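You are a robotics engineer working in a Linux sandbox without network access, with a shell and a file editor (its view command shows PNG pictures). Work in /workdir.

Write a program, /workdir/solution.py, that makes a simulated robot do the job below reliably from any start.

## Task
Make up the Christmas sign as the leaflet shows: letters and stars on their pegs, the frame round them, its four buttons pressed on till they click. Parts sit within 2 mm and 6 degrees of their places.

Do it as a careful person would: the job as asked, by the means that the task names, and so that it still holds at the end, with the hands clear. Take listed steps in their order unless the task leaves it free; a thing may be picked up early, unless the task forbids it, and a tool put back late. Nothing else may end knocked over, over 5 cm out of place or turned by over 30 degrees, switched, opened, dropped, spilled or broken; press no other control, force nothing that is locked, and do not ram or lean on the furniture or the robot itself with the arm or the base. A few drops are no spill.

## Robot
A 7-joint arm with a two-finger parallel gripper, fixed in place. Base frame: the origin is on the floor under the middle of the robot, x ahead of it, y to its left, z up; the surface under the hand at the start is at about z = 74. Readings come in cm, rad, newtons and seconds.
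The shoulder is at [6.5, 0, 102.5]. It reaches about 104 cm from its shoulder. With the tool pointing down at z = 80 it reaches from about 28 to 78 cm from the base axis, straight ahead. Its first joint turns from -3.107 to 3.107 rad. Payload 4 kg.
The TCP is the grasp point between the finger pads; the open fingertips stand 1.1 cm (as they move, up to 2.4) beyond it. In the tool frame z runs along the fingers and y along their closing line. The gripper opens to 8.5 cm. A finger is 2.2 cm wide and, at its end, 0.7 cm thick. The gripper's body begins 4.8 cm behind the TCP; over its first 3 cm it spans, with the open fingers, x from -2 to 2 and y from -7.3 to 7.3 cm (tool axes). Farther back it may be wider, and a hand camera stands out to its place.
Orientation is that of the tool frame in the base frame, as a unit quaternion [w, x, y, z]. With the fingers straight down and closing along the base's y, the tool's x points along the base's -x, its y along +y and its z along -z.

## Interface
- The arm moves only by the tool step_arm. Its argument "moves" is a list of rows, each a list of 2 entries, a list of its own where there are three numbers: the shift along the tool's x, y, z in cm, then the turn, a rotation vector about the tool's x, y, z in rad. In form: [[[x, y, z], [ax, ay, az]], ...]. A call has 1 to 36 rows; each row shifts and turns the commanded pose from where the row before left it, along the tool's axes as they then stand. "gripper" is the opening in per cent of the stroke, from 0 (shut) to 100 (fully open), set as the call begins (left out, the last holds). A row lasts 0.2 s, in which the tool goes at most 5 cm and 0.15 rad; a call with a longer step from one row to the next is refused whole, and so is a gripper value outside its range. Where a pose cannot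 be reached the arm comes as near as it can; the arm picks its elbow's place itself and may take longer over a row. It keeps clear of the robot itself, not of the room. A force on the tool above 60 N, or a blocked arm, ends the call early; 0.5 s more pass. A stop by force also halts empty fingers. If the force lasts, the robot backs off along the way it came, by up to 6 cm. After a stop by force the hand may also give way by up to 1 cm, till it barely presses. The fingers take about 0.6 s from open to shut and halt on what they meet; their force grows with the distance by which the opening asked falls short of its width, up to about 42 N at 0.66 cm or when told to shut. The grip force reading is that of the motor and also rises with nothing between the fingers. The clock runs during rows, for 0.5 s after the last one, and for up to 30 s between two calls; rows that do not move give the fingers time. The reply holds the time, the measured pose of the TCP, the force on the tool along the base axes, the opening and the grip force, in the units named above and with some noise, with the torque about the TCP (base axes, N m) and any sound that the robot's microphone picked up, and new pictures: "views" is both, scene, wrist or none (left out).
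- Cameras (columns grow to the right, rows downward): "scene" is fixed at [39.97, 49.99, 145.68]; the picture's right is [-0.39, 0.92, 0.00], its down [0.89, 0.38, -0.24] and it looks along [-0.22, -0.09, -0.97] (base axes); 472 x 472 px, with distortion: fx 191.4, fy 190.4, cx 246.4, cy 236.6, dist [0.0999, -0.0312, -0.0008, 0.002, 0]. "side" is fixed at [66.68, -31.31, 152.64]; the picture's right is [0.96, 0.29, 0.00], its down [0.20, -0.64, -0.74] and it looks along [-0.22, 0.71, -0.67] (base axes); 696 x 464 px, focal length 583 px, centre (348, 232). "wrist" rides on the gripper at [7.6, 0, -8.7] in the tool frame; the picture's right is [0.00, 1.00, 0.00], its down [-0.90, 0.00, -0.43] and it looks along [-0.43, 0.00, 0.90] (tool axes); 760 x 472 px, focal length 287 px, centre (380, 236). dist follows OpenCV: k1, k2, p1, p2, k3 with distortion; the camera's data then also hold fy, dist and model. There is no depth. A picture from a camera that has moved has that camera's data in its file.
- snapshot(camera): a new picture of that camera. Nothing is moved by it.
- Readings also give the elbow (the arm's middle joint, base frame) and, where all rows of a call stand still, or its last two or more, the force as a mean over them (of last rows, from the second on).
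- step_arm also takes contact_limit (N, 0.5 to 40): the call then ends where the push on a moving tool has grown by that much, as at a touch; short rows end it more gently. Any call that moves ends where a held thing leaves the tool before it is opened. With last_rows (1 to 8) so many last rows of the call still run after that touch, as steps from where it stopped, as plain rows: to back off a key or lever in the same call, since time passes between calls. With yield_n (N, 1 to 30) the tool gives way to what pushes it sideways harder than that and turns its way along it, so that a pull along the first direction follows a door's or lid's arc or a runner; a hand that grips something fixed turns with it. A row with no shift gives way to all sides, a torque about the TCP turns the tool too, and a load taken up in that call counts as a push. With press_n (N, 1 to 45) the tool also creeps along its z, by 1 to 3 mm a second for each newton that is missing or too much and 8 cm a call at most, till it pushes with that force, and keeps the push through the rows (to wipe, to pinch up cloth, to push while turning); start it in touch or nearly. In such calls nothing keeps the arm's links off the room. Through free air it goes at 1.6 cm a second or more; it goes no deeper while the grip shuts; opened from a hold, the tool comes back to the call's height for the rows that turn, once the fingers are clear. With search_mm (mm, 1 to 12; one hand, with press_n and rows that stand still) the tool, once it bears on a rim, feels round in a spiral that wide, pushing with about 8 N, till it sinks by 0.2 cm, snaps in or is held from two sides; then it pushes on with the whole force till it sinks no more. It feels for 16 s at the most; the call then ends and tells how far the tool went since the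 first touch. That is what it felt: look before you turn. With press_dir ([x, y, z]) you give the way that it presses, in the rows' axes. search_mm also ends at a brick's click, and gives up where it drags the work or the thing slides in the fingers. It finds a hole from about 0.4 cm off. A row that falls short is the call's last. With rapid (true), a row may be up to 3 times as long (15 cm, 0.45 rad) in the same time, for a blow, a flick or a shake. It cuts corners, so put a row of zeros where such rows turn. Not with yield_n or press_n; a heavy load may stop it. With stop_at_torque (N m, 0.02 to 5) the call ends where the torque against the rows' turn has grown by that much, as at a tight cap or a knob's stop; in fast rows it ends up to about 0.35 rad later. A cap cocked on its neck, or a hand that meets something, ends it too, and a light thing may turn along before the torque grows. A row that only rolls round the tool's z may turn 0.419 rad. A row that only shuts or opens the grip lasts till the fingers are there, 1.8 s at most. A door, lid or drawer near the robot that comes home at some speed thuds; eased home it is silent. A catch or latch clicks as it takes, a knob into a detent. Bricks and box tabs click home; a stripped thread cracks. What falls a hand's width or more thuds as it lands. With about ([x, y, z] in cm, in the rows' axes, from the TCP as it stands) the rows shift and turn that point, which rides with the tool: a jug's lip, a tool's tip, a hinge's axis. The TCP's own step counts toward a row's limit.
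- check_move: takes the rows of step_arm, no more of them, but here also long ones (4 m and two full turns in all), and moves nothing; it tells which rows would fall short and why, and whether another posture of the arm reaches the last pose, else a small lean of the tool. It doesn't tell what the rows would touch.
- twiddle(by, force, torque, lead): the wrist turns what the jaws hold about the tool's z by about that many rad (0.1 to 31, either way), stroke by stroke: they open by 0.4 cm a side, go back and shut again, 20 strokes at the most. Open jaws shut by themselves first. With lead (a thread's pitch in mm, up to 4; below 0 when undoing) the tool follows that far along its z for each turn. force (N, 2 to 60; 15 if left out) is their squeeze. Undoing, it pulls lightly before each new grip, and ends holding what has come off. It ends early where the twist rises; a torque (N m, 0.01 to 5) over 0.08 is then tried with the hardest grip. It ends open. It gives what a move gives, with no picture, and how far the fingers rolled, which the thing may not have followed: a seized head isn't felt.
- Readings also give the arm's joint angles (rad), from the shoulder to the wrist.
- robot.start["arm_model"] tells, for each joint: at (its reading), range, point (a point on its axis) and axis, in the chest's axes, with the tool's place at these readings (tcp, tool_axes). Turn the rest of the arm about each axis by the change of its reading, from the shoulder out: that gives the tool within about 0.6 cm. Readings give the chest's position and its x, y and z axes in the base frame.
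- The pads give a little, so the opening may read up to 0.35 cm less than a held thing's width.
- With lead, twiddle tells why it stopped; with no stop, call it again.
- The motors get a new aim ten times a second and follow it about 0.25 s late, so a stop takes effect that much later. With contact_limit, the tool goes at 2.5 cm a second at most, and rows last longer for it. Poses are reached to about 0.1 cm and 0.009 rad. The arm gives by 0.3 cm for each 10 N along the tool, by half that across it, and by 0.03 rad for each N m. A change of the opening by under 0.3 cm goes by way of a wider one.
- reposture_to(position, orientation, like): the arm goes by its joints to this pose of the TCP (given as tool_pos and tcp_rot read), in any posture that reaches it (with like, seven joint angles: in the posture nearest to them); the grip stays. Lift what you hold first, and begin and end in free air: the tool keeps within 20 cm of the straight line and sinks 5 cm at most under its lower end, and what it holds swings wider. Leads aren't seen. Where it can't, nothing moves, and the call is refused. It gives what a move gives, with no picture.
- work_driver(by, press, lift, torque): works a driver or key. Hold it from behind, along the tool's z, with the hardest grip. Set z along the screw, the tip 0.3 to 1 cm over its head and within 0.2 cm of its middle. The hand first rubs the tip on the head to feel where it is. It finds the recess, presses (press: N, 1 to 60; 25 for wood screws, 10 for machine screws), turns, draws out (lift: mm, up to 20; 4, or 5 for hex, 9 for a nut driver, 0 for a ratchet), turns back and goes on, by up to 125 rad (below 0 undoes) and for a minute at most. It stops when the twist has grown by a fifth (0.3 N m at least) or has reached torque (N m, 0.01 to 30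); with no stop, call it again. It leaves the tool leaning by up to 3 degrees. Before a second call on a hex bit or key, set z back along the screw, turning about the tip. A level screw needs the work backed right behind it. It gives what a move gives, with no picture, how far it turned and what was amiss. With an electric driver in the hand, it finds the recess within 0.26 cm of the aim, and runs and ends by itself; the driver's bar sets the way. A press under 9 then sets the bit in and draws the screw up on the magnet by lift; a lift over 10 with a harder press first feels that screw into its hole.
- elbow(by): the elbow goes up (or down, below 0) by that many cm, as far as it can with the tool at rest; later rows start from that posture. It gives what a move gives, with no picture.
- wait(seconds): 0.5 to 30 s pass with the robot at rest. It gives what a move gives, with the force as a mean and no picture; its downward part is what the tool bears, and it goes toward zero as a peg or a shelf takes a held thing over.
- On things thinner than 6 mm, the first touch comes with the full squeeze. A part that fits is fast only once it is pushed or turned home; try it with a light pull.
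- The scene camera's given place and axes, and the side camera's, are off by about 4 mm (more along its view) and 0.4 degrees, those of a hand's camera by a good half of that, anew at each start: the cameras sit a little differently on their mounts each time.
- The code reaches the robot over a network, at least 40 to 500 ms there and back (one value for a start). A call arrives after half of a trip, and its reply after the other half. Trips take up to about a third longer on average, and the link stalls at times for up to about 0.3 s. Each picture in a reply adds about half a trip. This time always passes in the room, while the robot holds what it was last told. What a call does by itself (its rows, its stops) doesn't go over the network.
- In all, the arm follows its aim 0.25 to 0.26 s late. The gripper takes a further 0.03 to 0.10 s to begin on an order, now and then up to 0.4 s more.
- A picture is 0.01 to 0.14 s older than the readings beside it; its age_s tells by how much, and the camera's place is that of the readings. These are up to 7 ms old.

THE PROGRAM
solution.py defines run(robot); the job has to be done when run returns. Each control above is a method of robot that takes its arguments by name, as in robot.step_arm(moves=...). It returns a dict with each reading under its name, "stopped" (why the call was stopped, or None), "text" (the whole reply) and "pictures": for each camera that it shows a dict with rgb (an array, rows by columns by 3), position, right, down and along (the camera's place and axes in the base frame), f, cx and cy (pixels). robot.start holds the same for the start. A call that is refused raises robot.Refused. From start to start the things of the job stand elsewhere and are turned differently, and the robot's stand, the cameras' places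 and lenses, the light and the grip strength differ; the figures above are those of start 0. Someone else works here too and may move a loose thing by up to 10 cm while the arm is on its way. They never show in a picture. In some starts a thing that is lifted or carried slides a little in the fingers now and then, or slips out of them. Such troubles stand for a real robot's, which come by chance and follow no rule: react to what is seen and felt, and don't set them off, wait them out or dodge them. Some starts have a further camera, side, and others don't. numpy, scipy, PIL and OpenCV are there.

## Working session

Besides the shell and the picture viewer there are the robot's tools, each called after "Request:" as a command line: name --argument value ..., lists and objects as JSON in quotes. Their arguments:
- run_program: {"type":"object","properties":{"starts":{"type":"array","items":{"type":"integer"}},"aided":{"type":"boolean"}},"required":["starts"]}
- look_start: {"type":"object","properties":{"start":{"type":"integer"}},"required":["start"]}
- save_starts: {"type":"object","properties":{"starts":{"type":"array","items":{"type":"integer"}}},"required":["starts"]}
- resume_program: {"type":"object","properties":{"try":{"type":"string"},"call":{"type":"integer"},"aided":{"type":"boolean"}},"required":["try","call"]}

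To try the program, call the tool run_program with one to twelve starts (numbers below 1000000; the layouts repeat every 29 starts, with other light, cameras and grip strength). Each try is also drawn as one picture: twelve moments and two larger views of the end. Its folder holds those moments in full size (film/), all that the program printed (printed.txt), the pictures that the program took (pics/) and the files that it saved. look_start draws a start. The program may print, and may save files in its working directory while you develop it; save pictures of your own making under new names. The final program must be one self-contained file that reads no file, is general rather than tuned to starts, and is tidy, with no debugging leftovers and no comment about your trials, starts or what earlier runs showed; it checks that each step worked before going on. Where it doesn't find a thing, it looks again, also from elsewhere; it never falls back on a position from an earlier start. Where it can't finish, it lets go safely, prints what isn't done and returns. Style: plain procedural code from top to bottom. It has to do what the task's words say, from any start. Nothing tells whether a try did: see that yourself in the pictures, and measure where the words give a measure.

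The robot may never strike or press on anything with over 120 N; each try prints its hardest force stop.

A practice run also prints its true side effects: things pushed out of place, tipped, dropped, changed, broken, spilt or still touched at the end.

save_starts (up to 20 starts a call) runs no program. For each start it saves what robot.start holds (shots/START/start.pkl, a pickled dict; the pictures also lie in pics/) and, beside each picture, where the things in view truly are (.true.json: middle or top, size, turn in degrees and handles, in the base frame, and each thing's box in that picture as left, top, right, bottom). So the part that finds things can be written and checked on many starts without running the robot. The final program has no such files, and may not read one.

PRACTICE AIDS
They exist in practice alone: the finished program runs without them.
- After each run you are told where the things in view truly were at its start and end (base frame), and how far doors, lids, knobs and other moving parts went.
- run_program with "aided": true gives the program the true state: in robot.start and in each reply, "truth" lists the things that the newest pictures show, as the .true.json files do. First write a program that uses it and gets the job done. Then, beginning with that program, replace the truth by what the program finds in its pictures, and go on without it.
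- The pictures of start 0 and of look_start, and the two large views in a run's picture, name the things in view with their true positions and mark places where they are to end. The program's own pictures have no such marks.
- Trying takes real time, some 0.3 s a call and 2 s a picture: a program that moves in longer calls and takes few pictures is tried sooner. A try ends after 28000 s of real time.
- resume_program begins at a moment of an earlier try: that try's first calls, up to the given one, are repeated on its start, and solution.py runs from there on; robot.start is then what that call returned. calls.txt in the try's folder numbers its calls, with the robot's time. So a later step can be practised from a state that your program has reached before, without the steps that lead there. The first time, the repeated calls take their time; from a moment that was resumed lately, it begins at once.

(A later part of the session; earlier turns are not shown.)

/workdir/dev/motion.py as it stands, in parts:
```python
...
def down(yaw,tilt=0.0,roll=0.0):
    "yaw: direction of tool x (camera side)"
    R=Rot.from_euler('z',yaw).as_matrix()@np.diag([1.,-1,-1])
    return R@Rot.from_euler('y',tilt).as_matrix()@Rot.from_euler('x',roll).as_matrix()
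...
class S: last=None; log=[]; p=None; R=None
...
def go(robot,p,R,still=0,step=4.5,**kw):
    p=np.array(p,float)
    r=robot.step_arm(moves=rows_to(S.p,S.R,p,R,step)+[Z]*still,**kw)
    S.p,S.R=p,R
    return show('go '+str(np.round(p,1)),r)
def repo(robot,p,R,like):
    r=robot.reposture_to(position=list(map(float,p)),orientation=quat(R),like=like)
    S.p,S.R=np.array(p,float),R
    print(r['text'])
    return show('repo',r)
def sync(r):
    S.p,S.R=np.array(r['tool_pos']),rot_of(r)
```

```bash
cd /workdir; cat $(ls -d runs/* | tail -1)/printed.txt
```

```text
t: 4.2
tool_pos: [41.14, 37.36, 98.03]
tcp_rot: [-0.002, 0.374, 0.928, -0.001]
contact_force: [-0.3, 0.7, -0.2]
torque: [-0.01, -0.01, 0.02]
opening: 8.53
grip_force: 0.1
joint angles: [0.213, 0.93, -1.395, 1.321, 0.906, 1.583, 0.895]
elbow: [38.69, 6.0, 128.31]
chest position: [0.01, 0.0, 102.49]
chest axes: [[1.0, 0.0, 0.0], [0.0, 1.0, 0.0], [0.0, 0.0, 1.0]]
repo 4.2 err [-0.003  0.015  0.03 ] [-0.     0.004  0.002] None [-0.3, 0.7, -0.2] 8.53 [0.213, 0.93, -1.395, 1.321, 0.906, 1.583, 0.895] []
wait 5.4 err [-0.023  0.025  0.04 ] [-0.001  0.003  0.004] None [0.4, -1.3, -0.1] 8.53 [0.215, 0.93, -1.395, 1.321, 0.906, 1.583, 0.895] []
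wait 6.5 err [-0.023  0.015  0.03 ] [-0.001  0.003  0.004] None [-0.2, 0.6, -0.2] 8.53 [0.215, 0.93, -1.395, 1.321, 0.906, 1.583, 0.895] []
wait 7.7 err [-0.023  0.015  0.03 ] [-0.001  0.003  0.004] None [-0.4, -0.1, 0.0] 8.53 [0.215, 0.93, -1.395, 1.321, 0.906, 1.583, 0.895] []
go [46.7 43.1 86. ] 9.4 err [-0.06 -0.01 -0.11] [-0.002  0.005  0.004] None [-0.4, -1.6, -1.2] 8.53 [0.349, 1.162, -1.25, 1.166, 1.065, 1.464, 0.958] []
wait 10.6 err [-0.04 -0.05 -0.08] [-0.001  0.003  0.004] None [0.1, -0.2, 0.0] 8.53 [0.347, 1.161, -1.251, 1.169, 1.065, 1.463, 0.956] []
wait 11.7 err [-0.04 -0.05 -0.09] [-0.001  0.003  0.004] None [-0.3, 0.5, -0.3] 8.53 [0.347, 1.162, -1.251, 1.169, 1.065, 1.463, 0.956] []
wait 12.9 err [-0.04 -0.05 -0.09] [-0.001  0.003  0.004] None [-0.3, -0.5, -0.4] 8.53 [0.347, 1.162, -1.251, 1.169, 1.065, 1.463, 0.956] []
go [43.1 46.6 86. ] 14.0 err [-0.023 -0.043 -0.09 ] [-0.006  0.002  0.004] None [0.6, -0.4, 0.7] 8.53 [0.44, 1.155, -1.23, 1.155, 1.051, 1.459, 0.885] []
zero 14.9 err [-0.013 -0.053 -0.07 ] [-0.001  0.003  0.004] None [0.0, 0.2, 0.6] 8.53 [0.438, 1.157, -1.232, 1.155, 1.051, 1.457, 0.885] []
zero 15.8 err [-0.013 -0.053 -0.07 ] [-0.001  0.003  0.004] None [-0.4, -0.8, -0.1] 8.53 [0.438, 1.157, -1.232, 1.155, 1.051, 1.457, 0.885] []
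zero 16.7 err [-0.013 -0.053 -0.07 ] [-0.001  0.003  0.004] None [-0.4, -1.2, 0.3] 8.53 [0.438, 1.157, -1.232, 1.155, 1.051, 1.457, 0.885] []
go [43.1 46.6 86. ] 17.6 err [ 0.018  0.016 -0.08 ] [-0.001  0.003  0.004] None [0.2, -0.7, 0.1] 8.53 [0.442, 1.157, -1.232, 1.152, 1.051, 1.459, 0.887] []
go [43.1 46.6 86. ] 18.4 err [ 0.04  -0.005  0.01 ] [-0.001  0.003  0.004] None [-0.8, -0.1, 0.3] 8.53 [0.44, 1.155, -1.232, 1.152, 1.049, 1.459, 0.887] []
go [43.  46.6 86. ] 19.3 err [-0.029 -0.026 -0.01 ] [-0.002  0.005  0.004] None [-0.3, -0.1, 0.5] 8.53 [0.442, 1.155, -1.232, 1.154, 1.049, 1.459, 0.885] []
go [43.  46.7 86. ] 20.2 err [-0.027 -0.027  0.02 ] [-0.001  0.003  0.004] None [0.5, -0.3, -0.3] 8.53 [0.442, 1.155, -1.232, 1.154, 1.049, 1.459, 0.885] []
go [43.1 46.7 86. ] 21.1 err [0.034 0.001 0.01 ] [-0.001  0.003  0.004] None [0.5, -0.4, -0.5] 8.53 [0.443, 1.157, -1.23, 1.147, 1.049, 1.461, 0.888] []
go [43.2 46.8 86. ] 22.0 err [-0.026  0.019  0.03 ] [-0.001  0.003  0.004] None [0.0, -0.2, -0.1] 8.53 [0.447, 1.157, -1.229, 1.143, 1.049, 1.461, 0.89] []
go [43.2 46.9 86. ] 22.9 err [-0.015 -0.002 -0.02 ] [-0.001  0.003  0.004] None [0.5, -0.1, -0.7] 8.53 [0.449, 1.159, -1.229, 1.136, 1.049, 1.463, 0.894] []
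go [43.3 46.9 86. ] 23.8 err [ 0.035 -0.064  0.05 ] [-0.001  0.003  0.004] None [-0.3, 0.4, -0.7] 8.53 [0.449, 1.159, -1.229, 1.134, 1.049, 1.463, 0.897] []
go [46.7 43.1 82. ] 25.7 err [-0.04 -0.01 -0.01] [-0.001  0.003  0.004] None [0.1, -0.1, -0.4] 8.53 [0.344, 1.213, -1.223, 1.206, 1.103, 1.4, 0.932] []
[46.7 43.1 75.9]
go [46.7 43.1 81.9] 27.7 err [-0.03  0.    0.  ] [-0.001  0.003  0.004] None [0.0, 0.2, 0.3] 8.53 [0.344, 1.213, -1.222, 1.208, 1.103, 1.398, 0.932] []
go [42.4 47.3 79.9] 29.9 err [ 0.026  0.072 -0.07 ] [-0.001  0.003  0.004] None [0.5, -0.2, -0.6] 8.53 [0.456, 1.236, -1.187, 1.201, 1.107, 1.36, 0.836] []
go [51.7 38.2 79.9] 32.3 err [-0.015  0.083  0.04 ] [-0.001  0.003  0.004] None [0.3, 0.0, 0.0] 8.53 [0.232, 1.248, -1.215, 1.203, 1.131, 1.379, 1.044] []
go [46.7 43.1 87.9] 34.7 err [-0.02  0.01  0.06] [-0.001 -0.     0.001] None [0.0, 0.5, -0.1] 8.53 [0.148, 1.272, -1.438, 1.122, 0.881, 1.414, 1.148] []
go [44.6 40.9 83.9] 37.9 err [-0.056 -0.042 -0.03 ] [-0.002  0.002 -0.001] None [-0.1, 0.6, 0.2] 8.53 [0.276, 1.213, -1.353, 1.328, 1.166, 1.459, 1.618] []
go [43.9 40.2 87.9] 42.1 err [ 0.009 -0.013 -0.06 ] [-0.003 -0.001  0.001] None [-0.2, -0.3, -0.2] 8.53 [0.047, 1.025, -1.283, 1.588, 0.974, 1.021, 0.124] []
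go [41.8 38.1 89.9] 45.1 err [ 0.013 -0.035  0.07 ] [-0.003  0.003  0.001] None [-0.6, -0.7, 0.3] 8.53 [0.29, 0.878, -1.035, 1.424, 0.764, 1.274, -0.585] []
go [42.5 38.8 83.9] 47.3 err [-0.062 -0.024 -0.02 ] [-0.     0.    -0.002] None [-0.5, 0.8, -0.2] 8.53 [0.412, 1.065, -0.941, 1.197, 0.735, 1.438, -0.499] []
go [44.6 40.9 83.9] 50.4 err [ 0.014 -0.022 -0.02 ] [-0.002  0.004  0.001] None [0.5, -0.5, 0.1] 8.53 [0.421, 0.946, -0.794, 1.332, 0.684, 1.148, -1.265] []
go [46.7 43.1 81.9] 53.3 err [-0.07 -0.02  0.01] [-0.002  0.001  0.004] None [-0.2, -0.6, -0.7] 8.53 [0.532, 0.969, -0.597, 1.222, 0.543, 1.11, -1.927] []
go [41.7 48.  79.9] 55.5 err [-0.035 -0.033  0.01 ] [-0.002  0.001  0.004] None [-0.3, 0.2, -0.1] 8.53 [0.654, 1.007, -0.592, 1.213, 0.562, 1.086, -2.051] []
go [51.7 38.2 79.9] 58.1 err [-0.085  0.063 -0.03 ] [-0.003  0.003  0.004] None [-0.6, -0.4, -0.2] 8.53 [0.415, 1.007, -0.604, 1.218, 0.574, 1.086, -1.827] []
go [46.7 43.1 87.9] 60.5 err [-0.03  0.    0.08] [-0.001  0.001  0.   ] None [-0.6, -0.2, -0.3] 8.53 [0.829, 0.909, -0.405, 1.124, 0.716, 1.36, -2.107] []
go [44.6 40.9 83.9] 63.7 err [-0.066  0.038 -0.07 ] [-0.001  0.004 -0.   ] None [-0.5, 0.6, 0.8] 8.53 [0.576, 0.848, -0.45, 1.34, 0.386, 1.042, -2.642] []
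go [ 43.2  39.5 100.9] 66.9 err [-0.037  0.197  0.06 ] [-0.003  0.002 -0.   ] None [-0.3, -0.4, 0.4] 8.53 [0.792, 0.696, -0.492, 1.127, 0.672, 1.569, -2.044] []
go [46.7 43.1 87.9] 68.9 err [ 0.09  0.   -0.04] [-0.003  0.003  0.001] None [0.6, 0.2, 0.4] 8.53 [0.536, 0.901, -0.607, 1.147, 0.492, 1.237, -1.887] []
go [69.5 19.5 88. ] 71.3 err [-0.022 -0.034 -0.11 ] [-0.002  0.005  0.004] None [-0.7, 0.1, 0.5] 8.53 [0.12, 1.075, -0.595, 0.737, 0.52, 1.438, -1.276] []
go [71.4 20.1 80. ] 73.2 err [-0.093  0.005 -0.11 ] [-0.004  0.001  0.004] None [-0.1, 0.2, 0.4] 8.53 [0.134, 1.206, -0.588, 0.705, 0.565, 1.34, -1.279] []
go [73.3 20.7 80. ] 74.9 err [-0.104 -0.016 -0.05 ] [-0.004  0.001  0.004] None [-0.2, -0.4, -0.4] 8.53 [0.178, 1.272, -0.579, 0.527, 0.56, 1.426, -1.225] []
go [74.2 21.  80. ] 76.6 err [-0.099  0.008 -0.04 ] [-0.004  0.001  0.004] None [0.1, -0.2, 0.0] 8.53 [0.204, 1.314, -0.574, 0.414, 0.559, 1.48, -1.19] []
go [75.2 21.3 80. ] 78.3 err [-0.054  0.073 -0.08 ] [-0.004  0.001  0.004] None [0.0, 0.4, -0.6] 8.53 [0.246, 1.377, -0.565, 0.244, 0.557, 1.562, -1.14] []
go [75.7 21.4 80. ] 80.0 err [-0.072  0.015 -0.07 ] [-0.004  0.001  0.004] None [-0.9, -0.5, 0.4] 8.53 [0.278, 1.428, -0.559, 0.103, 0.557, 1.628, -1.098] []
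go [76.1 21.6 80. ] 81.8 err [-0.23   0.017 -0.05 ] [-0.005 -0.007  0.001] None [0.5, -0.8, -0.3] 8.53 [0.295, 1.454, -0.555, 0.033, 0.559, 1.655, -1.079] []
go [76.6 21.7 80. ] 82.7 err [-0.717 -0.141 -0.06 ] [-0.005 -0.007  0.001] None [0.3, -0.7, -1.3] 8.53 [0.295, 1.454, -0.555, 0.033, 0.559, 1.655, -1.079] ['out of reach, approached as far as the arm can']
t: 82.7
tool_pos: [75.9, 21.58, 79.94]
tcp_rot: [0.001, 0.927, -0.374, 0.004]
contact_force: [0.3, -0.7, -1.3]
torque: [-0.01, -0.03, -0.01]
opening: 8.53
grip_force: 0.1
joint angles: [0.295, 1.454, -0.555, 0.033, 0.559, 1.655, -1.079]
elbow: [46.39, 11.45, 107.89]
out of reach, approached as far as the arm can: row 1 (row 1: joint 4 at its end (1 is at the shoulder); short by 0.7 cm and 0.0 rad)
joints allow a turn about the tool's z of: [1.92, -4.014]
chest position: [0.01, 0.0, 102.49]
chest axes: [[1.0, 0.0, 0.0], [0.0, 1.0, 0.0], [0.0, 0.0, 1.0]]
```

```bash
cd /workdir; cat > dev/cal.py <<'EOF'
import pickle, numpy as np, cv2
from scipy.spatial.transform import Rotation as Rot
from scipy.optimize import least_squares
np.set_printoptions(precision=4,suppress=True,linewidth=200)
def cams(L):
    out=[]
    for r in L:
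        if 'wrist' in r.get('pictures',{}):
            p=r['pictures']['wrist']; w,x,y,z=r['tcp_rot']
            Rt=Rot.from_quat([x,y,z,w]).as_matrix()
            Rc=np.array([p['right'],p['down'],p['along']]).T
            out.append(dict(img=p['rgb'],Rc=Rc,c=np.array(p['position']),Rt=Rt,p=np.array(r['tool_pos']),f=p['f'],cx=p['cx'],cy=p['cy'],r=r))
    return out
def proj(v,P,dx=None):
    Rc,c=v['Rc'],v['c']
    if dx is not None:
        c=c+Rc@dx[:3]; Rc=Rc@Rot.from_rotvec(dx[3:6]).as_matrix()
    q=(P-c)@Rc
    return np.stack([v['cx']-0.5+v['f']*q[...,0]/q[...,2],v['cy']-0.5+v['f']*q[...,1]/q[...,2]],-1)
def ortho(v,pose,xs,ys,z,dx=None):
    X,Y=np.meshgrid(xs,ys); c,s=np.cos(pose[2]),np.sin(pose[2])
    P=np.stack([pose[0]+c*X-s*Y,pose[1]+s*X+c*Y,0*X+z],-1)
    uv=proj(v,P,dx).astype(np.float32)
    return cv2.remap(v['img'],uv[...,0],uv[...,1],cv2.INTER_CUBIC)
EOF
cd dev; python3 -c "
from cal import *
V=cams(pickle.load(open('../runs/004_start2/log.pkl','rb')))
for v in V: print(v['Rt'].T@(v['c']-v['p']), (v['Rt'].T@v['Rc'])[:,2], (v['Rt'].T@v['Rc'])[:,0])
ims=[ortho(V[i],[46.7,43.1,np.radians(-44)],np.arange(-15,15,.04),np.arange(10.5,-10.5,-.04),75.5)[...,::-1] for i in (4,7,10,13)]
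cv2.imwrite('/tmp/a.png',np.vstack([np.hstack(ims[:2]),np.hstack(ims[2:])]))
"
```

```text
[ 7.7396  0.0054 -8.8115] [-0.4295 -0.0009  0.903 ] [0.001  1.     0.0014]
[ 7.7329 -0.0159 -8.7914] [-0.4294 -0.001   0.9031] [0.0007 1.     0.0015]
[ 7.7188 -0.0163 -8.8314] [-0.4292 -0.0009  0.9031] [0.0008 1.     0.0015]
[ 7.7612 -0.0154 -8.8114] [-0.4297 -0.0007  0.9029] [0.001  1.     0.0012]
[ 7.7751 -0.03   -8.7672] [-0.4288 -0.0002  0.9035] [0.0015 1.     0.0008]
[ 7.6867  0.1152 -8.8348] [-0.4289  0.0024  0.9033] [ 0.0017  1.0001 -0.0019]
[ 7.7157 -0.1676 -8.8099] [-0.4301 -0.0001  0.9028] [0.0014 1.     0.0007]
[ 7.5453 -0.1696 -8.8238] [-0.4291 -0.0006  0.9032] [0.0008 0.9999 0.001 ]
[ 7.5317 -0.1439 -8.8039] [-0.4313 -0.0005  0.9023] [0.0019 1.     0.0014]
[ 7.4274 -0.0684 -8.8201] [-0.4319 -0.0001  0.9019] [0.0016 1.     0.0008]
[ 7.4193 -0.0116 -8.7845] [-0.4322  0.0012  0.9018] [ 0.0011  1.     -0.0008]
[ 7.3976  0.0092 -8.7945] [-0.4321  0.0012  0.9019] [ 0.0015  1.     -0.0006]
[ 7.4306  0.019  -8.8327] [-0.4307 -0.0009  0.9024] [0.0014 1.     0.0017]
[ 7.4712  0.0042 -8.8818] [-0.4315  0.0001  0.9021] [0.0004 1.     0.0001]
[ 7.4513  0.1538 -8.8192] [-0.4309  0.0007  0.9024] [0.0017 1.     0.0001]
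[ 7.4841  0.0302 -8.8736] [-0.4319 -0.0004  0.9019] [0.0013 1.     0.001 ]
```

View /tmp/a.png

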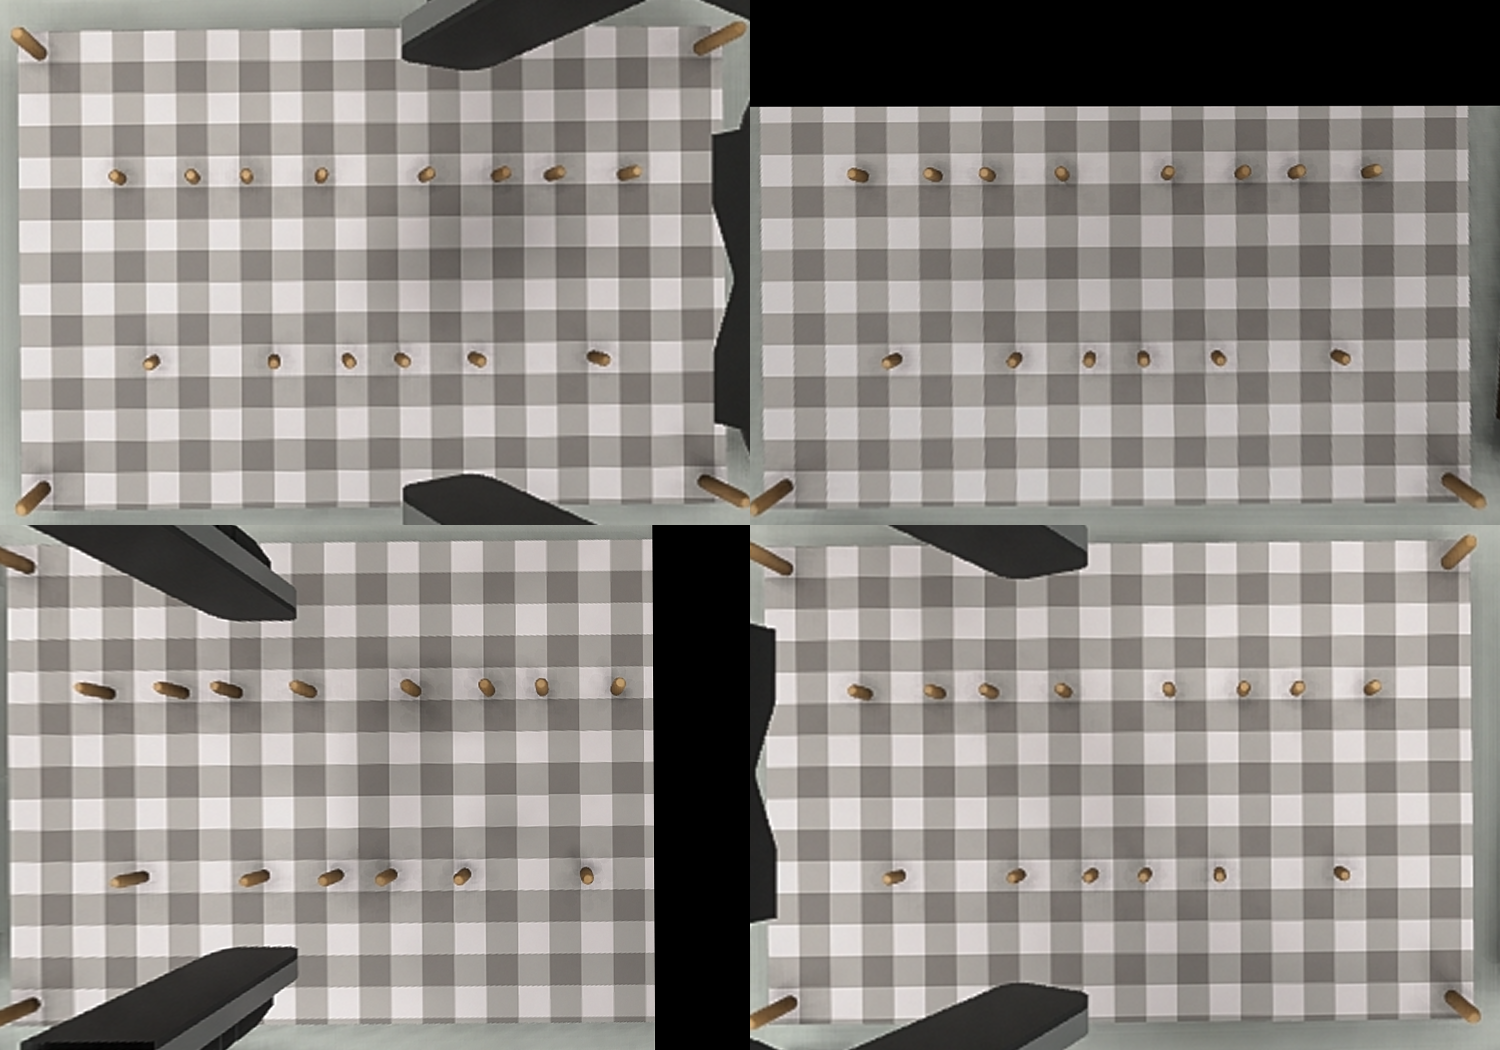

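```bash
cd /workdir/dev; cat >> cal.py <<'EOF'
from scipy.ndimage import map_coordinates
def grid_pts(pitch=1.25):
    P=[];N=[]
    for i in range(1,23):
        for j in range(15):
            for t in (0.35,0.65):
                P.append([-14+pitch*i,9.5-pitch*(j+t),0]); N.append([-1 if i%2 else 1,0,0])
    for j in range(1,15):
        for i in range(22):
            for t in (0.35,0.65):
                P.append([-14+pitch*(i+t),9.5-pitch*j,0]); N.append([0,1 if j%2 else -1,0])
    return np.array(P,float),np.array(N,float)
def pr(v,R,t,P):
    q=P@R.T+t
    return np.stack([v['cx']-0.5+v['f']*q[...,0]/q[...,2],v['cy']-0.5+v['f']*q[...,1]/q[...,2]],-1)
def measure(v,R,t,P,N,rng):
    g=v['img'].astype(np.float32).mean(2)
    T=np.stack([-N[:,1],N[:,0],0*N[:,0]],1)
    u=pr(v,R,t,P); tt=pr(v,R,t,P+0.01*T)-u; nn=pr(v,R,t,P+0.01*N)-u
    tt/=np.linalg.norm(tt,axis=1)[:,None]; n=np.stack([-tt[:,1],tt[:,0]],1); n*=np.sign((n*nn).sum(1))[:,None]
    s=np.arange(-rng-2,rng+2.01,0.25)
    prof=sum(map_coordinates(g,[(u+k*tt)[:,1,None]+n[:,1,None]*s,(u+k*tt)[:,0,None]+n[:,0,None]*s],order=1,mode='nearest') for k in (-1,0,1))/3
    from scipy.ndimage import gaussian_filter1d
    d=gaussian_filter1d(prof,3.0,axis=1,order=1)*4
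    d[:,:8]=0;d[:,-8:]=0
    k=np.clip(d.argmax(1),1,len(s)-2); i=np.arange(len(k))
    a,b,c=d[i,k-1],d[i,k],d[i,k+1]
    off=s[k]+0.25*0.5*(a-c)/np.minimum(a-2*b+c,-1e-6)
    ok=(b>4)&(prof.min(1)>75)&(u[:,0]>5)&(u[:,0]<755)&(u[:,1]>5)&(u[:,1]<467)&(np.abs(off)<rng)
    return (u+n*off[:,None])[ok],n[ok],ok
EOF
cat > cal2.py <<'EOF'
from cal import *
V=cams(pickle.load(open('../runs/004_start2/log.pkl','rb')))
P,N=grid_pts()
Rb=Rot.from_euler('z',np.radians(-44)).as_matrix(); tb=np.array([46.7,43.1,75.5])
M=[]
for v in V:
    R=v['Rc'].T@Rb; t=v['Rc'].T@(tb-v['c'])
    for rng in (8,6,3,2):
        m,n,ok=measure(v,R,t,P,N,rng)
        f=lambda x:((pr(v,Rot.from_rotvec(x[:3]).as_matrix()@R,t+x[3:],P[ok])-m)*n).sum(1)
        s=least_squares(f,np.zeros(6),loss='cauchy',f_scale=rng/6)
        R=Rot.from_rotvec(s.x[:3]).as_matrix()@R; t=t+s.x[3:]
    M.append((m,n,ok)); print(ok.sum(),np.median(abs(s.fun)))
    v['R'],v['t']=R,t
Rm0=np.array([[0,1,0],[-np.cos(.445),0,-np.sin(.445)],[-np.sin(.445),0,np.cos(.445)]]).T
def model(x,v,mode):
    Rb=Rot.from_rotvec(x[3:6]).as_matrix(); tb=x[:3]
    if mode==0:
        Rc=v['Rt']@Rm0@Rot.from_rotvec(x[9:12]).as_matrix(); c=v['p']+v['Rt']@x[6:9]
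    else:
        Rc=Rot.from_rotvec(x[15:18]).as_matrix()@v['Rc']@Rot.from_rotvec(x[9:12]).as_matrix()
        Rt=Rc@Rot.from_rotvec(x[18:21]).as_matrix().T@Rm0.T
        c=v['p']+Rt@x[6:9]
    return Rc.T@Rb,Rc.T@(tb-c)
for mode in (0,1):
    def f(x):
        o=[]
        for v,(m,n,ok) in zip(V,M):
            R,t=model(x,v,mode); w=dict(v); w['f']=v['f']+x[13]; w['cx']=v['cx']+x[21];w['cy']=v['cy']+x[22]
            o.append(((pr(w,R,t,P[ok]*(1+x[12]))-m)*n).sum(1))
        return np.concatenate(o+[x[14:]*0.1,x[18:21]*1e3])
    x0=np.zeros(23); x0[:6]=[46.7,43.1,75.5,0,0,np.radians(-44)]; x0[6:9]=[7.6,0,-8.7]
    s=least_squares(f,x0,loss='cauchy',f_scale=0.5)
    print(mode,s.x,np.median(abs(s.fun)))
    for v in V:
        R,t=model(s.x,v,mode)
        print(Rot.from_matrix(R@v['R'].T).as_rotvec(), -R.T@t+v['R'].T@v['t']*(1+s.x[12]), v['c']-v['p']-v['Rc']@Rm0.T@np.array([7.6,0,-8.7]))
EOF
python3 cal2.py
```

```text
1067 0.12387462129640617
1058 0.12226031973038226
923 0.10383013126284903
725 0.12516615046223836
1219 0.09924527116242862
1156 0.06918052844732707
1191 0.06572870033816224
1040 0.0891124713045787
879 0.10038645060152454
1091 0.06872478606388983
1066 0.11658719386679689
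714 0.12730255128059167
893 0.09937123064354857
1234 0.10756121909204677
1153 0.062201200047117655
1243 0.0788827426704494
0 [46.7201 43.1047 75.7907  0.0001 -0.0008 -0.7621  7.7471  0.1626 -8.7706 -0.001   0.0009  0.002   0.0004 -0.7585 -0.     -0.      0.     -0.      0.      0.      0.     -0.0706 -0.7599] 0.16303586004365936
[-0.0021 -0.0009 -0.0001] [ 0.0186 -0.027  -0.0386] [-0.1078  0.1029  0.104 ]
[-0.0018 -0.001  -0.0001] [ 0.012  -0.0151 -0.0383] [-0.1192  0.0826  0.0823]
[-0.0024 -0.001  -0.0004] [-0.0005 -0.0189 -0.0362] [-0.11    0.0748  0.122 ]
[-0.0019 -0.0008 -0.0001] [ 0.0176 -0.0117 -0.0309] [-0.1347  0.1032  0.1057]
[-0.0012  0.0004 -0.0001] [-0.0201  0.0039 -0.0733] [-0.1304  0.0884  0.1226]
[-0.0016  0.0008  0.    ] [ 0.0109 -0.0106 -0.0654] [-0.1038  0.1422  0.1222]
[-0.0021  0.0013 -0.0002] [ 0.0142  0.0301 -0.0725] [-0.1659  0.08    0.1365]
[-0.0002  0.0001  0.0005] [ 0.0074  0.0119 -0.0635] [-0.1534  0.0903  0.1131]
[-0.0018 -0.0004 -0.0004] [-0.015  -0.0074 -0.053 ] [-0.1383  0.0605  0.1228]
[-0.0019  0.0001 -0.0005] [-0.0187  0.0176 -0.0565] [-0.1872  0.0611  0.1325]
[-0.0019  0.      0.0001] [-0.0254 -0.0011 -0.033 ] [-0.1455  0.1347  0.0992]
[-0.0021  0.0004  0.0001] [-0.0033 -0.0006 -0.0324] [-0.1753  0.1326  0.1072]
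[-0.0005 -0.0022 -0.001 ] [-0.0061  0.0303 -0.0664] [-0.1339  0.1088  0.1369]
[-0.0015  0.0004  0.0009] [ 0.0269  0.0021 -0.0462] [-0.1497  0.1364  0.122 ]
[-0.0016 -0.001  -0.0014] [ 0.0021 -0.0025 -0.0472] [-0.1683  0.1502  0.1233]
[-0.0016 -0.0006 -0.0002] [ 0.0331  0.0311 -0.0563] [-0.1594  0.1123  0.121 ]
1 [46.7153 43.0988 75.7846 -0.0008 -0.0004 -0.7616  7.7424  0.1816 -8.804  -0.0021  0.0012  0.0018  0.0001 -0.2537 -0.     -0.0015 -0.0006 -0.0009 -0.      0.     -0.      0.167  -0.4831] 0.14904300433928291
[-0.0006  0.      0.0003] [-0.0002  0.0021 -0.0155] [-0.1078  0.1029  0.104 ]
[-0.0004  0.0001  0.0001] [-0.0078  0.0129 -0.0121] [-0.1192  0.0826  0.0823]
[-0.0012  0.     -0.0001] [-0.0173  0.0119 -0.0124] [-0.11    0.0748  0.122 ]
[-0.0001 -0.0001  0.0002] [-0.0013  0.0127 -0.0097] [-0.1347  0.1032  0.1057]
[-0.0005  0.      0.0005] [-0.0241  0.0126 -0.0332] [-0.1304  0.0884  0.1226]
[-0.0009 -0.0005  0.    ] [ 0.0013 -0.017  -0.036 ] [-0.1038  0.1422  0.1222]
[-0.0006  0.0001  0.    ] [ 0.004   0.0354 -0.0422] [-0.1659  0.08    0.1365]
[-0.0008 -0.0004 -0.    ] [ 0.0177  0.0043 -0.0255] [-0.1534  0.0903  0.1131]
[-0.0001 -0.0006  0.0003] [-0.0067  0.0156 -0.036 ] [-0.1383  0.0605  0.1228]
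[-0.0005 -0.0003 -0.0001] [ 0.0019  0.0224 -0.0324] [-0.1872  0.0611  0.1325]
[-0.0003 -0.0006 -0.0002] [-0.0048 -0.0083 -0.008 ] [-0.1455  0.1347  0.0992]
[-0.0007 -0.0003  0.0002] [ 0.0147 -0.0009 -0.0063] [-0.1753  0.1326  0.1072]
[-0.0004 -0.0007  0.0001] [-0.0021  0.0023 -0.0352] [-0.1339  0.1088  0.1369]
[-0.0007  0.0004  0.0001] [ 0.0303 -0.0202 -0.0121] [-0.1497  0.1364  0.122 ]
[-0.0009 -0.0003 -0.0003] [-0.0054 -0.0261 -0.0179] [-0.1683  0.1502  0.1233]
[-0.0003 -0.0001  0.0003] [ 0.0417 -0.009  -0.0253] [-0.1594  0.1123  0.121 ]
```

```bash
cd /workdir; cat dev/motion.py > solution.py; cat >> solution.py <<'EOF'
def run(robot):
    S.last=robot.start; sync(robot.start)
    z=np.array([0,0,1.])
    def view(P,yaw,tilt,dist,ang=0.0):
        R=down(np.radians(yaw),tilt)
        ax=np.array([-np.sin(.445-ang),0,np.cos(.445-ang)])
        p=np.array(P)-R@(np.array([7.6,0,-8.7])+dist*ax)
        if np.linalg.norm(p-S.p)>6 :
            go(robot,[S.p[0],S.p[1],max(S.p[2],84)],S.R); go(robot,[p[0],p[1],max(p[2],84)],R)
        go(robot,p,R,still=4,views='wrist')
    repo(robot,[50,25,98],down(-0.9),[0.45,0.6,0,1.2,0,1.3,-1.4])
    for P in ([58.6,19.0,75.2],[51.3,15.4,75.2],[49.4,22.1,75.2],[41.7,17.0,75],[66.0,37.0,75.2]):
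        view(P,-60,0.0,12.5,0.445) if P[0]<60 else view(P,-60,0,15,0.445)
        view(P,-60,0.0,15 if P[0]<60 else 17)
    view([69.2,32.1,75.2],-10,0,12.5,0.445)
    view([69.2,32.1,75.2],-60,0,15)
    view([53.6,25.8,75.2],-44,0,14.5,0.445)
    view([53.6,25.8,75.2],-44,-0.5,16)
    view([50.2,27.8,76.5],-44,-0.7,15)
    view([41.7,17.0,75],-120,-0.5,15)
    view([49.4,22.1,75],-60,-0.6,15)
    go(robot,[45,25,90],down(0))
    view([24.5,59.8,75.2],120,0,12.5,0.445)
    view([24.5,59.8,75.2],120,0,15)
    view([35.7,67.3,75.2],120,0,13,0.445)
    go(robot,[12,58,84],down(2.0))
    go(robot,[22,35,84],down(2.0))
    go(robot,[17.5,50,84],down(2.0))
    for g in (100,70,50,25,0):
        go(robot,[20,53,78],down(2.0+.7),gripper=g,still=4,views='wrist')
        r=robot.step_arm(moves=[[[0,0,0.1],[0,0,0]]]*36,contact_limit=3)
        print(g,r['text']); S.log.append(r)
        r=robot.step_arm(moves=[Z]); print(r['tool_pos'],r['contact_force'])
        sync(r)
    go(robot,[20,53,90],down(2.0+.7),gripper=100)
    for yaw,tilt,p in ((46,0.3,[48,44,100]),(46,0.6,[48,44,100]),(100,0.2,[40,50,100]),(-20,0.2,[54,36,100]),(-44,0.0,[54,50,92])):
        go(robot,p,down(np.radians(yaw),tilt),still=4,views='wrist')
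    pickle.dump(S.log,open('log.pkl','wb'))
EOF
```

```text
(no output)
```

Request:
run_program --starts '[2]'

```text
start 2: the program ran to its end; ended at 171 s after 84 calls; force stops 0; side effects: none; picture: runs/005_start2/film.png
truly, at the start (base frame, cm): gingham peg board middle [46.7, 43.1, 75.9], turned -44.0 degrees; thick red h middle [58.6, 19.0, 74.6], turned -44.0 degrees; thick red o middle [17.5, 42.4, 74.6], turned -108.0 degrees; thick green h middle [23.0, 47.4, 74.6], turned 29.0 degrees; thick green o middle [51.3, 15.4, 74.6], turned -156.0 degrees; thick white h middle [24.5, 59.8, 74.6], turned 55.0 degrees; thick white o middle [61.3, 25.5, 74.6], turned -45.0 degrees; thick star middle [35.7, 67.3, 74.6], turned 164.0 degrees; thick star middle [69.2, 32.1, 74.6], turned 8.0 degrees; long frame strip middle [31.8, 26.9, 74.6], turned -45.0 degrees; short frame strip middle [34.5, 56.5, 74.6], turned 46.0 degrees; long frame strip middle [36.4, 33.4, 74.6], turned -51.0 degrees; short frame strip middle [60.0, 31.6, 74.6], turned 42.0 degrees; corner button middle [31.8, 60.9, 74.7], turned 22.0 degrees; corner button middle [49.4, 22.1, 74.7], turned -155.0 degrees; corner button middle [13.9, 49.8, 74.7], turned 22.0 degrees
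truly, at the end (base frame, cm): gingham peg board middle [46.7, 43.1, 75.9], turned -44.0 degrees; thick red h middle [58.6, 19.0, 74.6], turned -44.0 degrees; thick red o middle [17.5, 42.4, 74.6], turned -108.0 degrees; thick green h middle [23.0, 47.4, 74.6], turned 29.0 degrees; thick green o middle [51.3, 15.4, 74.6], turned -156.0 degrees; thick white h middle [24.5, 59.8, 74.6], turned 55.0 degrees; thick white o middle [61.3, 25.5, 74.6], turned -45.0 degrees; thick star middle [35.7, 67.3, 74.6], turned 164.0 degrees; thick star middle [69.2, 32.1, 74.6], turned 8.0 degrees; long frame strip middle [31.8, 26.9, 74.6], turned -45.0 degrees; short frame strip middle [34.5, 56.5, 74.6], turned 46.0 degrees; long frame strip middle [36.4, 33.4, 74.6], turned -51.0 degrees; short frame strip middle [60.0, 31.6, 74.6], turned 42.0 degrees; corner button middle [31.8, 60.9, 74.7], turned 22.0 degrees; corner button middle [49.4, 22.1, 74.7], turned -155.0 degrees; corner button middle [13.9, 49.8, 74.7], turned 22.0 degrees
the tool got
[20.03, 53.01, 76.25] [0.7, 0.2, -0.2]
go [20. 53. 78.] 138.8 err [-0.01 -0.06 -0.06] [-0.004 -0.001  0.   ] None [0.3, -0.6, 0.6] 2.11 [0.894, 1.028, -0.815, 1.44, 0.813, 1.037, 0.808] []
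25 t: 143.2
tool_pos: [19.96, 52.98, 76.41]
tcp_rot: [0.001, 0.219, 0.976, -0.002]
contact_force: [-0.1, -0.1, -0.2]
torque: [0.02, -0.02, -0.03]
opening: 2.11
grip_force: 0.0
joint angles: [0.901, 1.049, -0.799, 1.445, 0.827, 1.009, 0.798]
elbow: [28.76, 27.95, 124.04]
joints allow a turn about the tool's z of: [5.236, -2.443]
chest position: [0.01, 0.0, 102.49]
chest axes: [[1.0, 0.0, 0.0], [0.0, 1.0, 0.0], [0.0, 0.0, 1.0]]
stopped in row 18: the force on the tool changed by as much as was asked; the commanded pose now lies on the row's line, as far along as the tool got
[19.95, 52.98, 76.41] [0.5, 0.8, 0.3]
go [20. 53. 78.] 145.8 err [-0.02 -0.1  -0.01] [ 0.003 -0.003  0.   ] None [-0.2, -0.7, 0.9] 0.0 [0.89, 1.021, -0.812, 1.452, 0.815, 1.021, 0.803] []
0 t: 150.4
tool_pos: [20.06, 53.0, 76.4]
tcp_rot: [0.001, 0.219, 0.976, 0.002]
contact_force: [0.5, -0.5, 1.4]
torque: [-0.03, 0.01, 0.0]
opening: 0.0
grip_force: 28.8
joint angles: [0.899, 1.044, -0.794, 1.454, 0.829, 0.995, 0.796]
elbow: [29.21, 27.59, 123.98]
joints allow a turn about the tool's z of: [5.236, -2.443]
chest position: [0.01, 0.0, 102.49]
chest axes: [[1.0, 0.0, 0.0], [0.0, 1.0, 0.0], [0.0, 0.0, 1.0]]
stopped in row 19: the force on the tool changed by as much as was asked; the commanded pose now lies on the row's line, as far along as the tool got
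[20.06, 53.02, 76.4] [0.0, -0.9, 0.4]
go [20. 53. 90.] 153.5 err [-0.05 -0.1  -0.16] [-0.001  0.006  0.002] None [0.5, 0.1, 0.5] 8.53 [0.867, 0.867, -0.897, 1.33, 0.672, 1.258, 0.913] []
go [ 48.  44. 100.] 157.8 err [ 0.07 -0.12 -0.36] [-0.002  0.003 -0.003] None [0.5, -0.4, -0.4] 8.53 [0.518, 0.597, -0.506, 1.314, 0.361, 1.012, -0.255] []
go [ 48.  44. 100.] 160.0 err [ 0.02 -0.09 -0.33] [ 0.003  0.008 -0.001] None [-0.4, 0.5, 0.6] 8.53 [0.485, 0.442, -0.452, 1.691, 0.449, 0.483, -0.38] []
go [ 40.  50. 100.] 163.9 err [ 0.05 -0.13 -0.15] [0.    0.007 0.001] None [0.1, -0.5, 0.6] 8.53 [0.522, 0.782, -0.834, 1.089, 0.445, 1.307, 0.522] []
go [ 54.  36. 100.] 168.5 err [ 0.04 -0.06 -0.19] [-0.002  0.005 -0.001] None [-0.3, -0.5, -0.4] 8.53 [0.627, 0.682, -0.216, 1.066, 0.323, 1.337, -1.203] []
go [54. 50. 92.] 171.0 err [ 0.02 -0.1  -0.23] [ 0.001  0.008 -0.003] None [0.8, -0.1, -0.3] 8.53 [0.773, 1.134, -0.162, 0.367, 0.141, 1.648, -1.604] []
```

```bash
cd /workdir; D=$(ls -d runs/* | tail -1); echo $D; grep -v "^go" $D/printed.txt | grep -v "chest\|elbow\|joint\|torque\|tcp_rot" | cut -c1-200; grep reach $D/printed.txt | cut -c1-200; cd dev; python3 -c "
from cal import *
V=cams(pickle.load(open('../$D/log.pkl','rb')))
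print(len(V))
ims=[v['img'][...,::-1].copy() for v in V]
for i,im in enumerate(ims): cv2.putText(im,str(i),(5,35),0,1.3,(0,255,255),2)
ims=[cv2.resize(im,(380,236),interpolation=cv2.INTER_AREA) for im in ims]
while len(ims)%5: ims.append(ims[0]*0)
cv2.imwrite('/tmp/a.png',np.vstack([np.hstack(ims[i:i+5]) for i in range(0,len(ims),5)]))
"
```

```text
runs/005_start2
t: 10.7
tool_pos: [50.01, 25.02, 97.98]
contact_force: [-0.3, 0.7, -0.2]
opening: 8.53
grip_force: 0.1
repo 10.7 err [ 0.01  0.02 -0.02] [0.001 0.002 0.002] None [-0.3, 0.7, -0.2] 8.53 [0.51, 0.52, -0.005, 1.377, 0.0, 1.248, -1.414] []
100 t: 120.5
tool_pos: [19.97, 52.97, 75.1]
contact_force: [-0.5, -0.2, 1.5]
opening: 8.53
grip_force: 0.1
stopped in row 32: the force on the tool changed by as much as was asked; the commanded pose now lies on the row's line, as far along as the tool got
[19.97, 52.97, 75.1] [0.5, -0.5, 0.8]
70 t: 128.7
tool_pos: [20.0, 53.01, 75.92]
contact_force: [0.4, -0.1, 0.4]
opening: 5.93
grip_force: 0.2
stopped in row 24: the force on the tool changed by as much as was asked; the commanded pose now lies on the row's line, as far along as the tool got
[20.01, 53.01, 75.92] [-0.6, -0.8, -0.5]
50 t: 136.3
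tool_pos: [20.03, 53.01, 76.25]
contact_force: [0.1, -0.1, 0.9]
opening: 4.26
grip_force: 0.0
stopped in row 21: the force on the tool changed by as much as was asked; the commanded pose now lies on the row's line, as far along as the tool got
[20.03, 53.01, 76.25] [0.7, 0.2, -0.2]
25 t: 143.2
tool_pos: [19.96, 52.98, 76.41]
contact_force: [-0.1, -0.1, -0.2]
opening: 2.11
grip_force: 0.0
stopped in row 18: the force on the tool changed by as much as was asked; the commanded pose now lies on the row's line, as far along as the tool got
[19.95, 52.98, 76.41] [0.5, 0.8, 0.3]
0 t: 150.4
tool_pos: [20.06, 53.0, 76.4]
contact_force: [0.5, -0.5, 1.4]
opening: 0.0
grip_force: 28.8
stopped in row 19: the force on the tool changed by as much as was asked; the commanded pose now lies on the row's line, as far along as the tool got
[20.06, 53.02, 76.4] [0.0, -0.9, 0.4]
30
```

View /tmp/a.png

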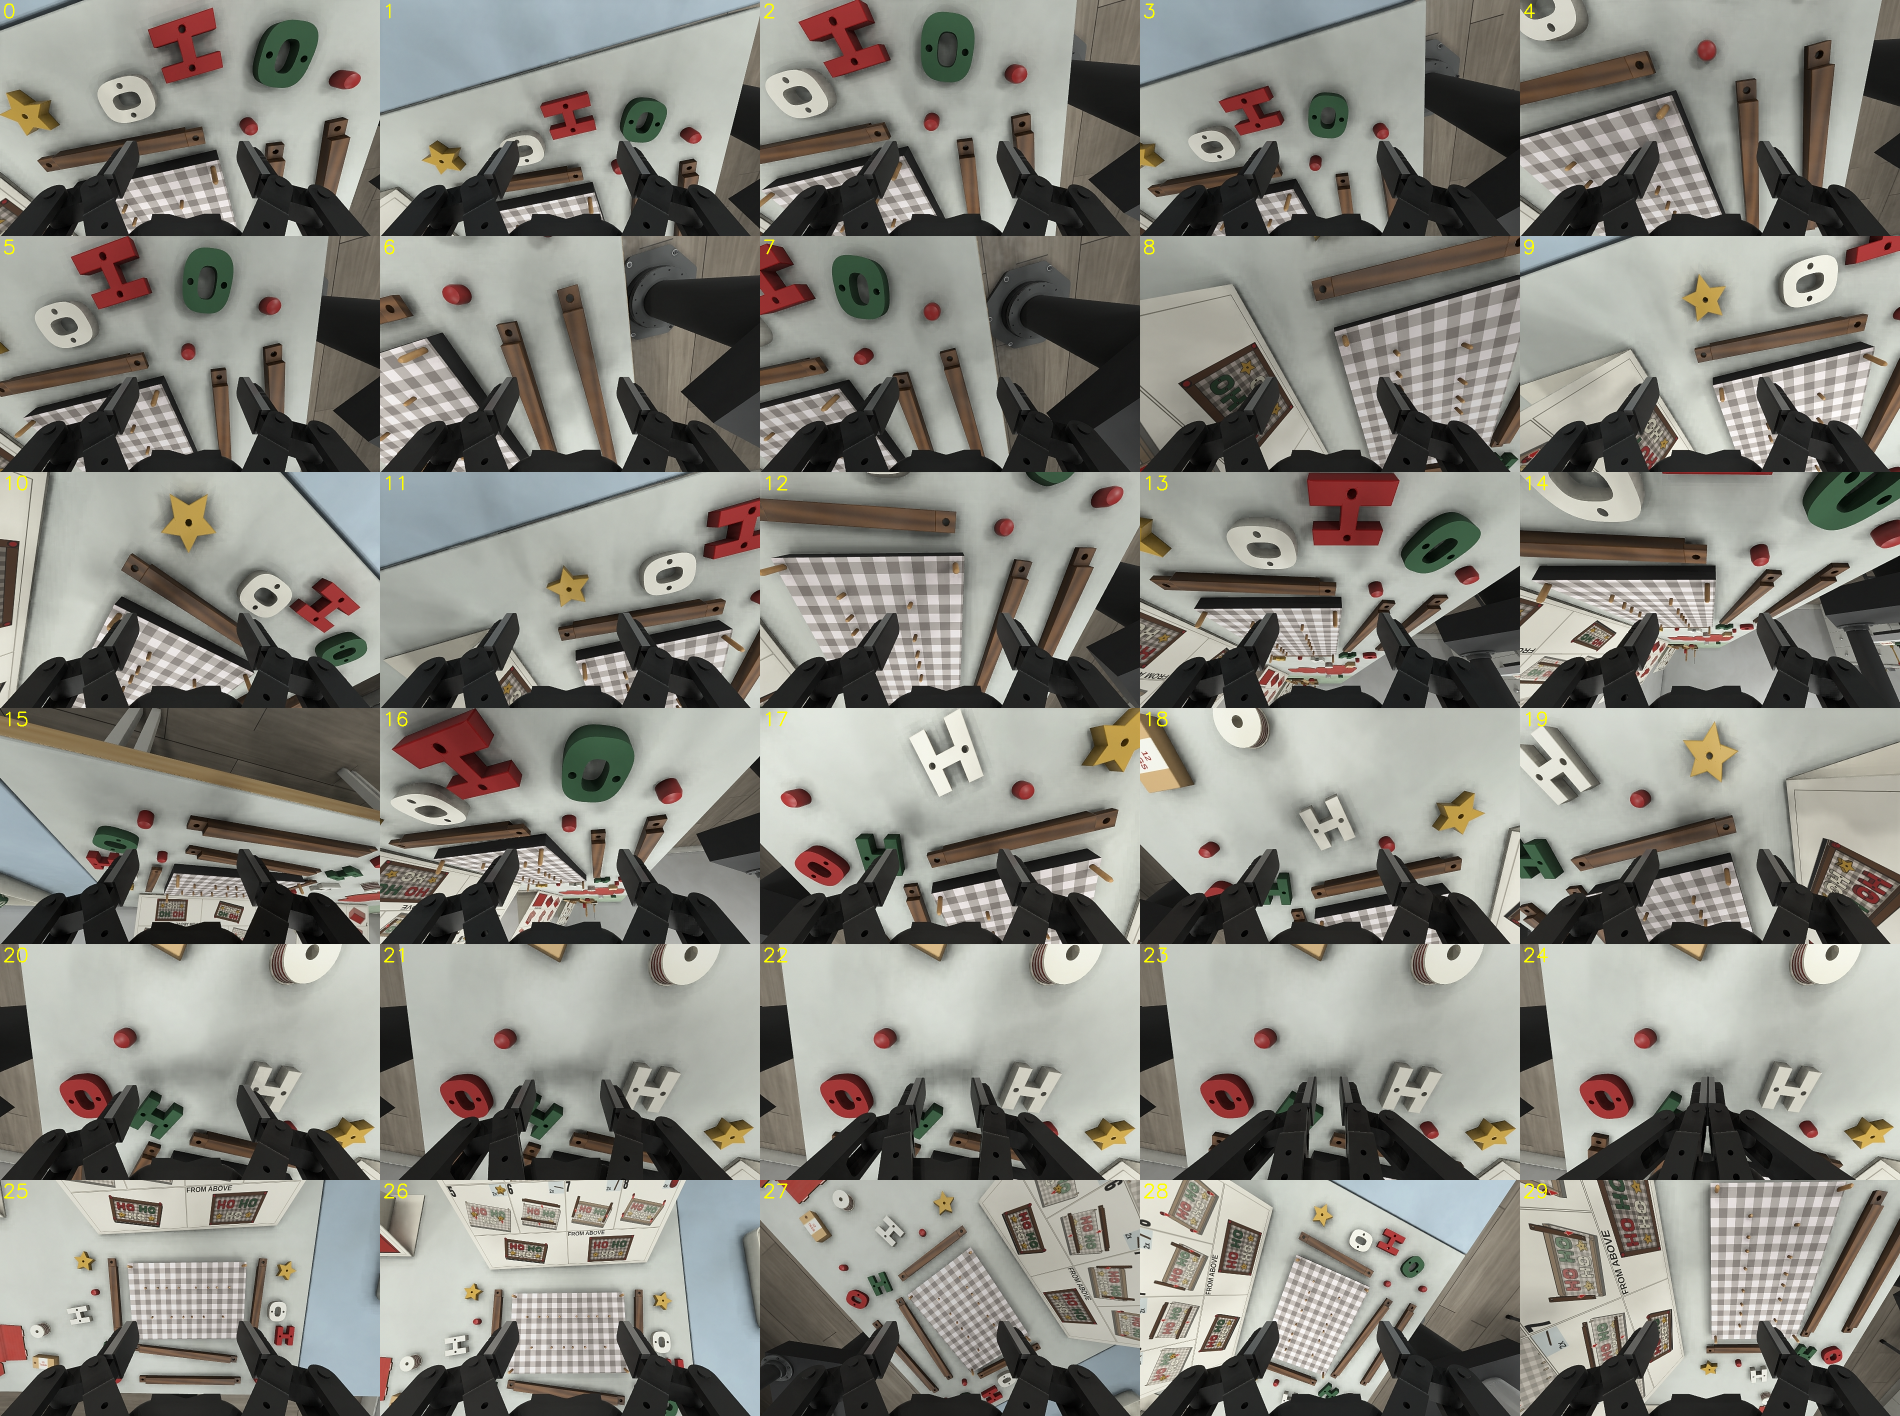

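```bash
cd /workdir/dev; cat > geo.py <<'EOF'
from cal import *
Rm0=np.array([[0,1,0],[-np.cos(.445),0,-np.sin(.445)],[-np.sin(.445),0,np.cos(.445)]]).T
def load(p):
    V=cams(pickle.load(open(p,'rb')))
    for v in V:
        v['Rc']=Rot.from_rotvec([-0.0015,-0.0006,-0.0009]).as_matrix()@v['Rc']@Rot.from_rotvec([-0.0021,0.0012,0.0018]).as_matrix()
        v['c']=v['p']+v['Rc']@Rm0.T@np.array([7.7424,0.1816,-8.804]); v['cy']-=0.48; v['cx']+=0.17; v['f']-=0.25
    return V
V=load('../runs/005_start2/log.pkl'); W=load('../runs/004_start2/log.pkl')
def tile(v,pose,z,half=3.0,res=0.0125):
    xs=np.arange(-half,half,res); im=ortho(v,[pose[0],pose[1],np.radians(pose[2])],xs,-xs,z)[...,::-1]
    im=(255*(im/255.)**0.7).astype(np.uint8).copy()
    for k in np.arange(-half,half,0.5):
        for j in np.arange(-half,half,0.5):
            cv2.circle(im,(int(round((k+half)/res)),int(round((j+half)/res))),2 if (k%1==0 and j%1==0) else 1,(255,255,0),-1)
    return im
EOF
python3 -c "
from geo import *
a=np.radians(-45);e=np.array([31.8,26.9])+12*np.array([np.cos(a),np.sin(a)])
a=np.radians(42);e2=np.array([60,31.6])-7.5*np.array([np.cos(a),np.sin(a)])
T=[tile(V[0],[58.6,19,-44],75.2),tile(V[2],[51.3,15.4,-156],75.2),tile(V[10],[69.2,32.1,8],75.2),tile(V[6],[*e,-45],74.6),tile(V[12],[*e2,42],75.2),tile(V[4],[49.4,22.1,0],75.2)]
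cv2.imwrite('/tmp/a.png',np.vstack([np.hstack(T[:3]),np.hstack(T[3:])]))
c=lambda i,x,y,w,h,k:cv2.resize((255*(V[i]['img'][y:y+h,x:x+w,::-1]/255.)**.7).astype(np.uint8),None,fx=k,fy=k,interpolation=cv2.INTER_CUBIC)
cv2.imwrite('/tmp/b.png',np.hstack([c(14,270,120,340,160,4)]))
"
```

```text
(no output)
```

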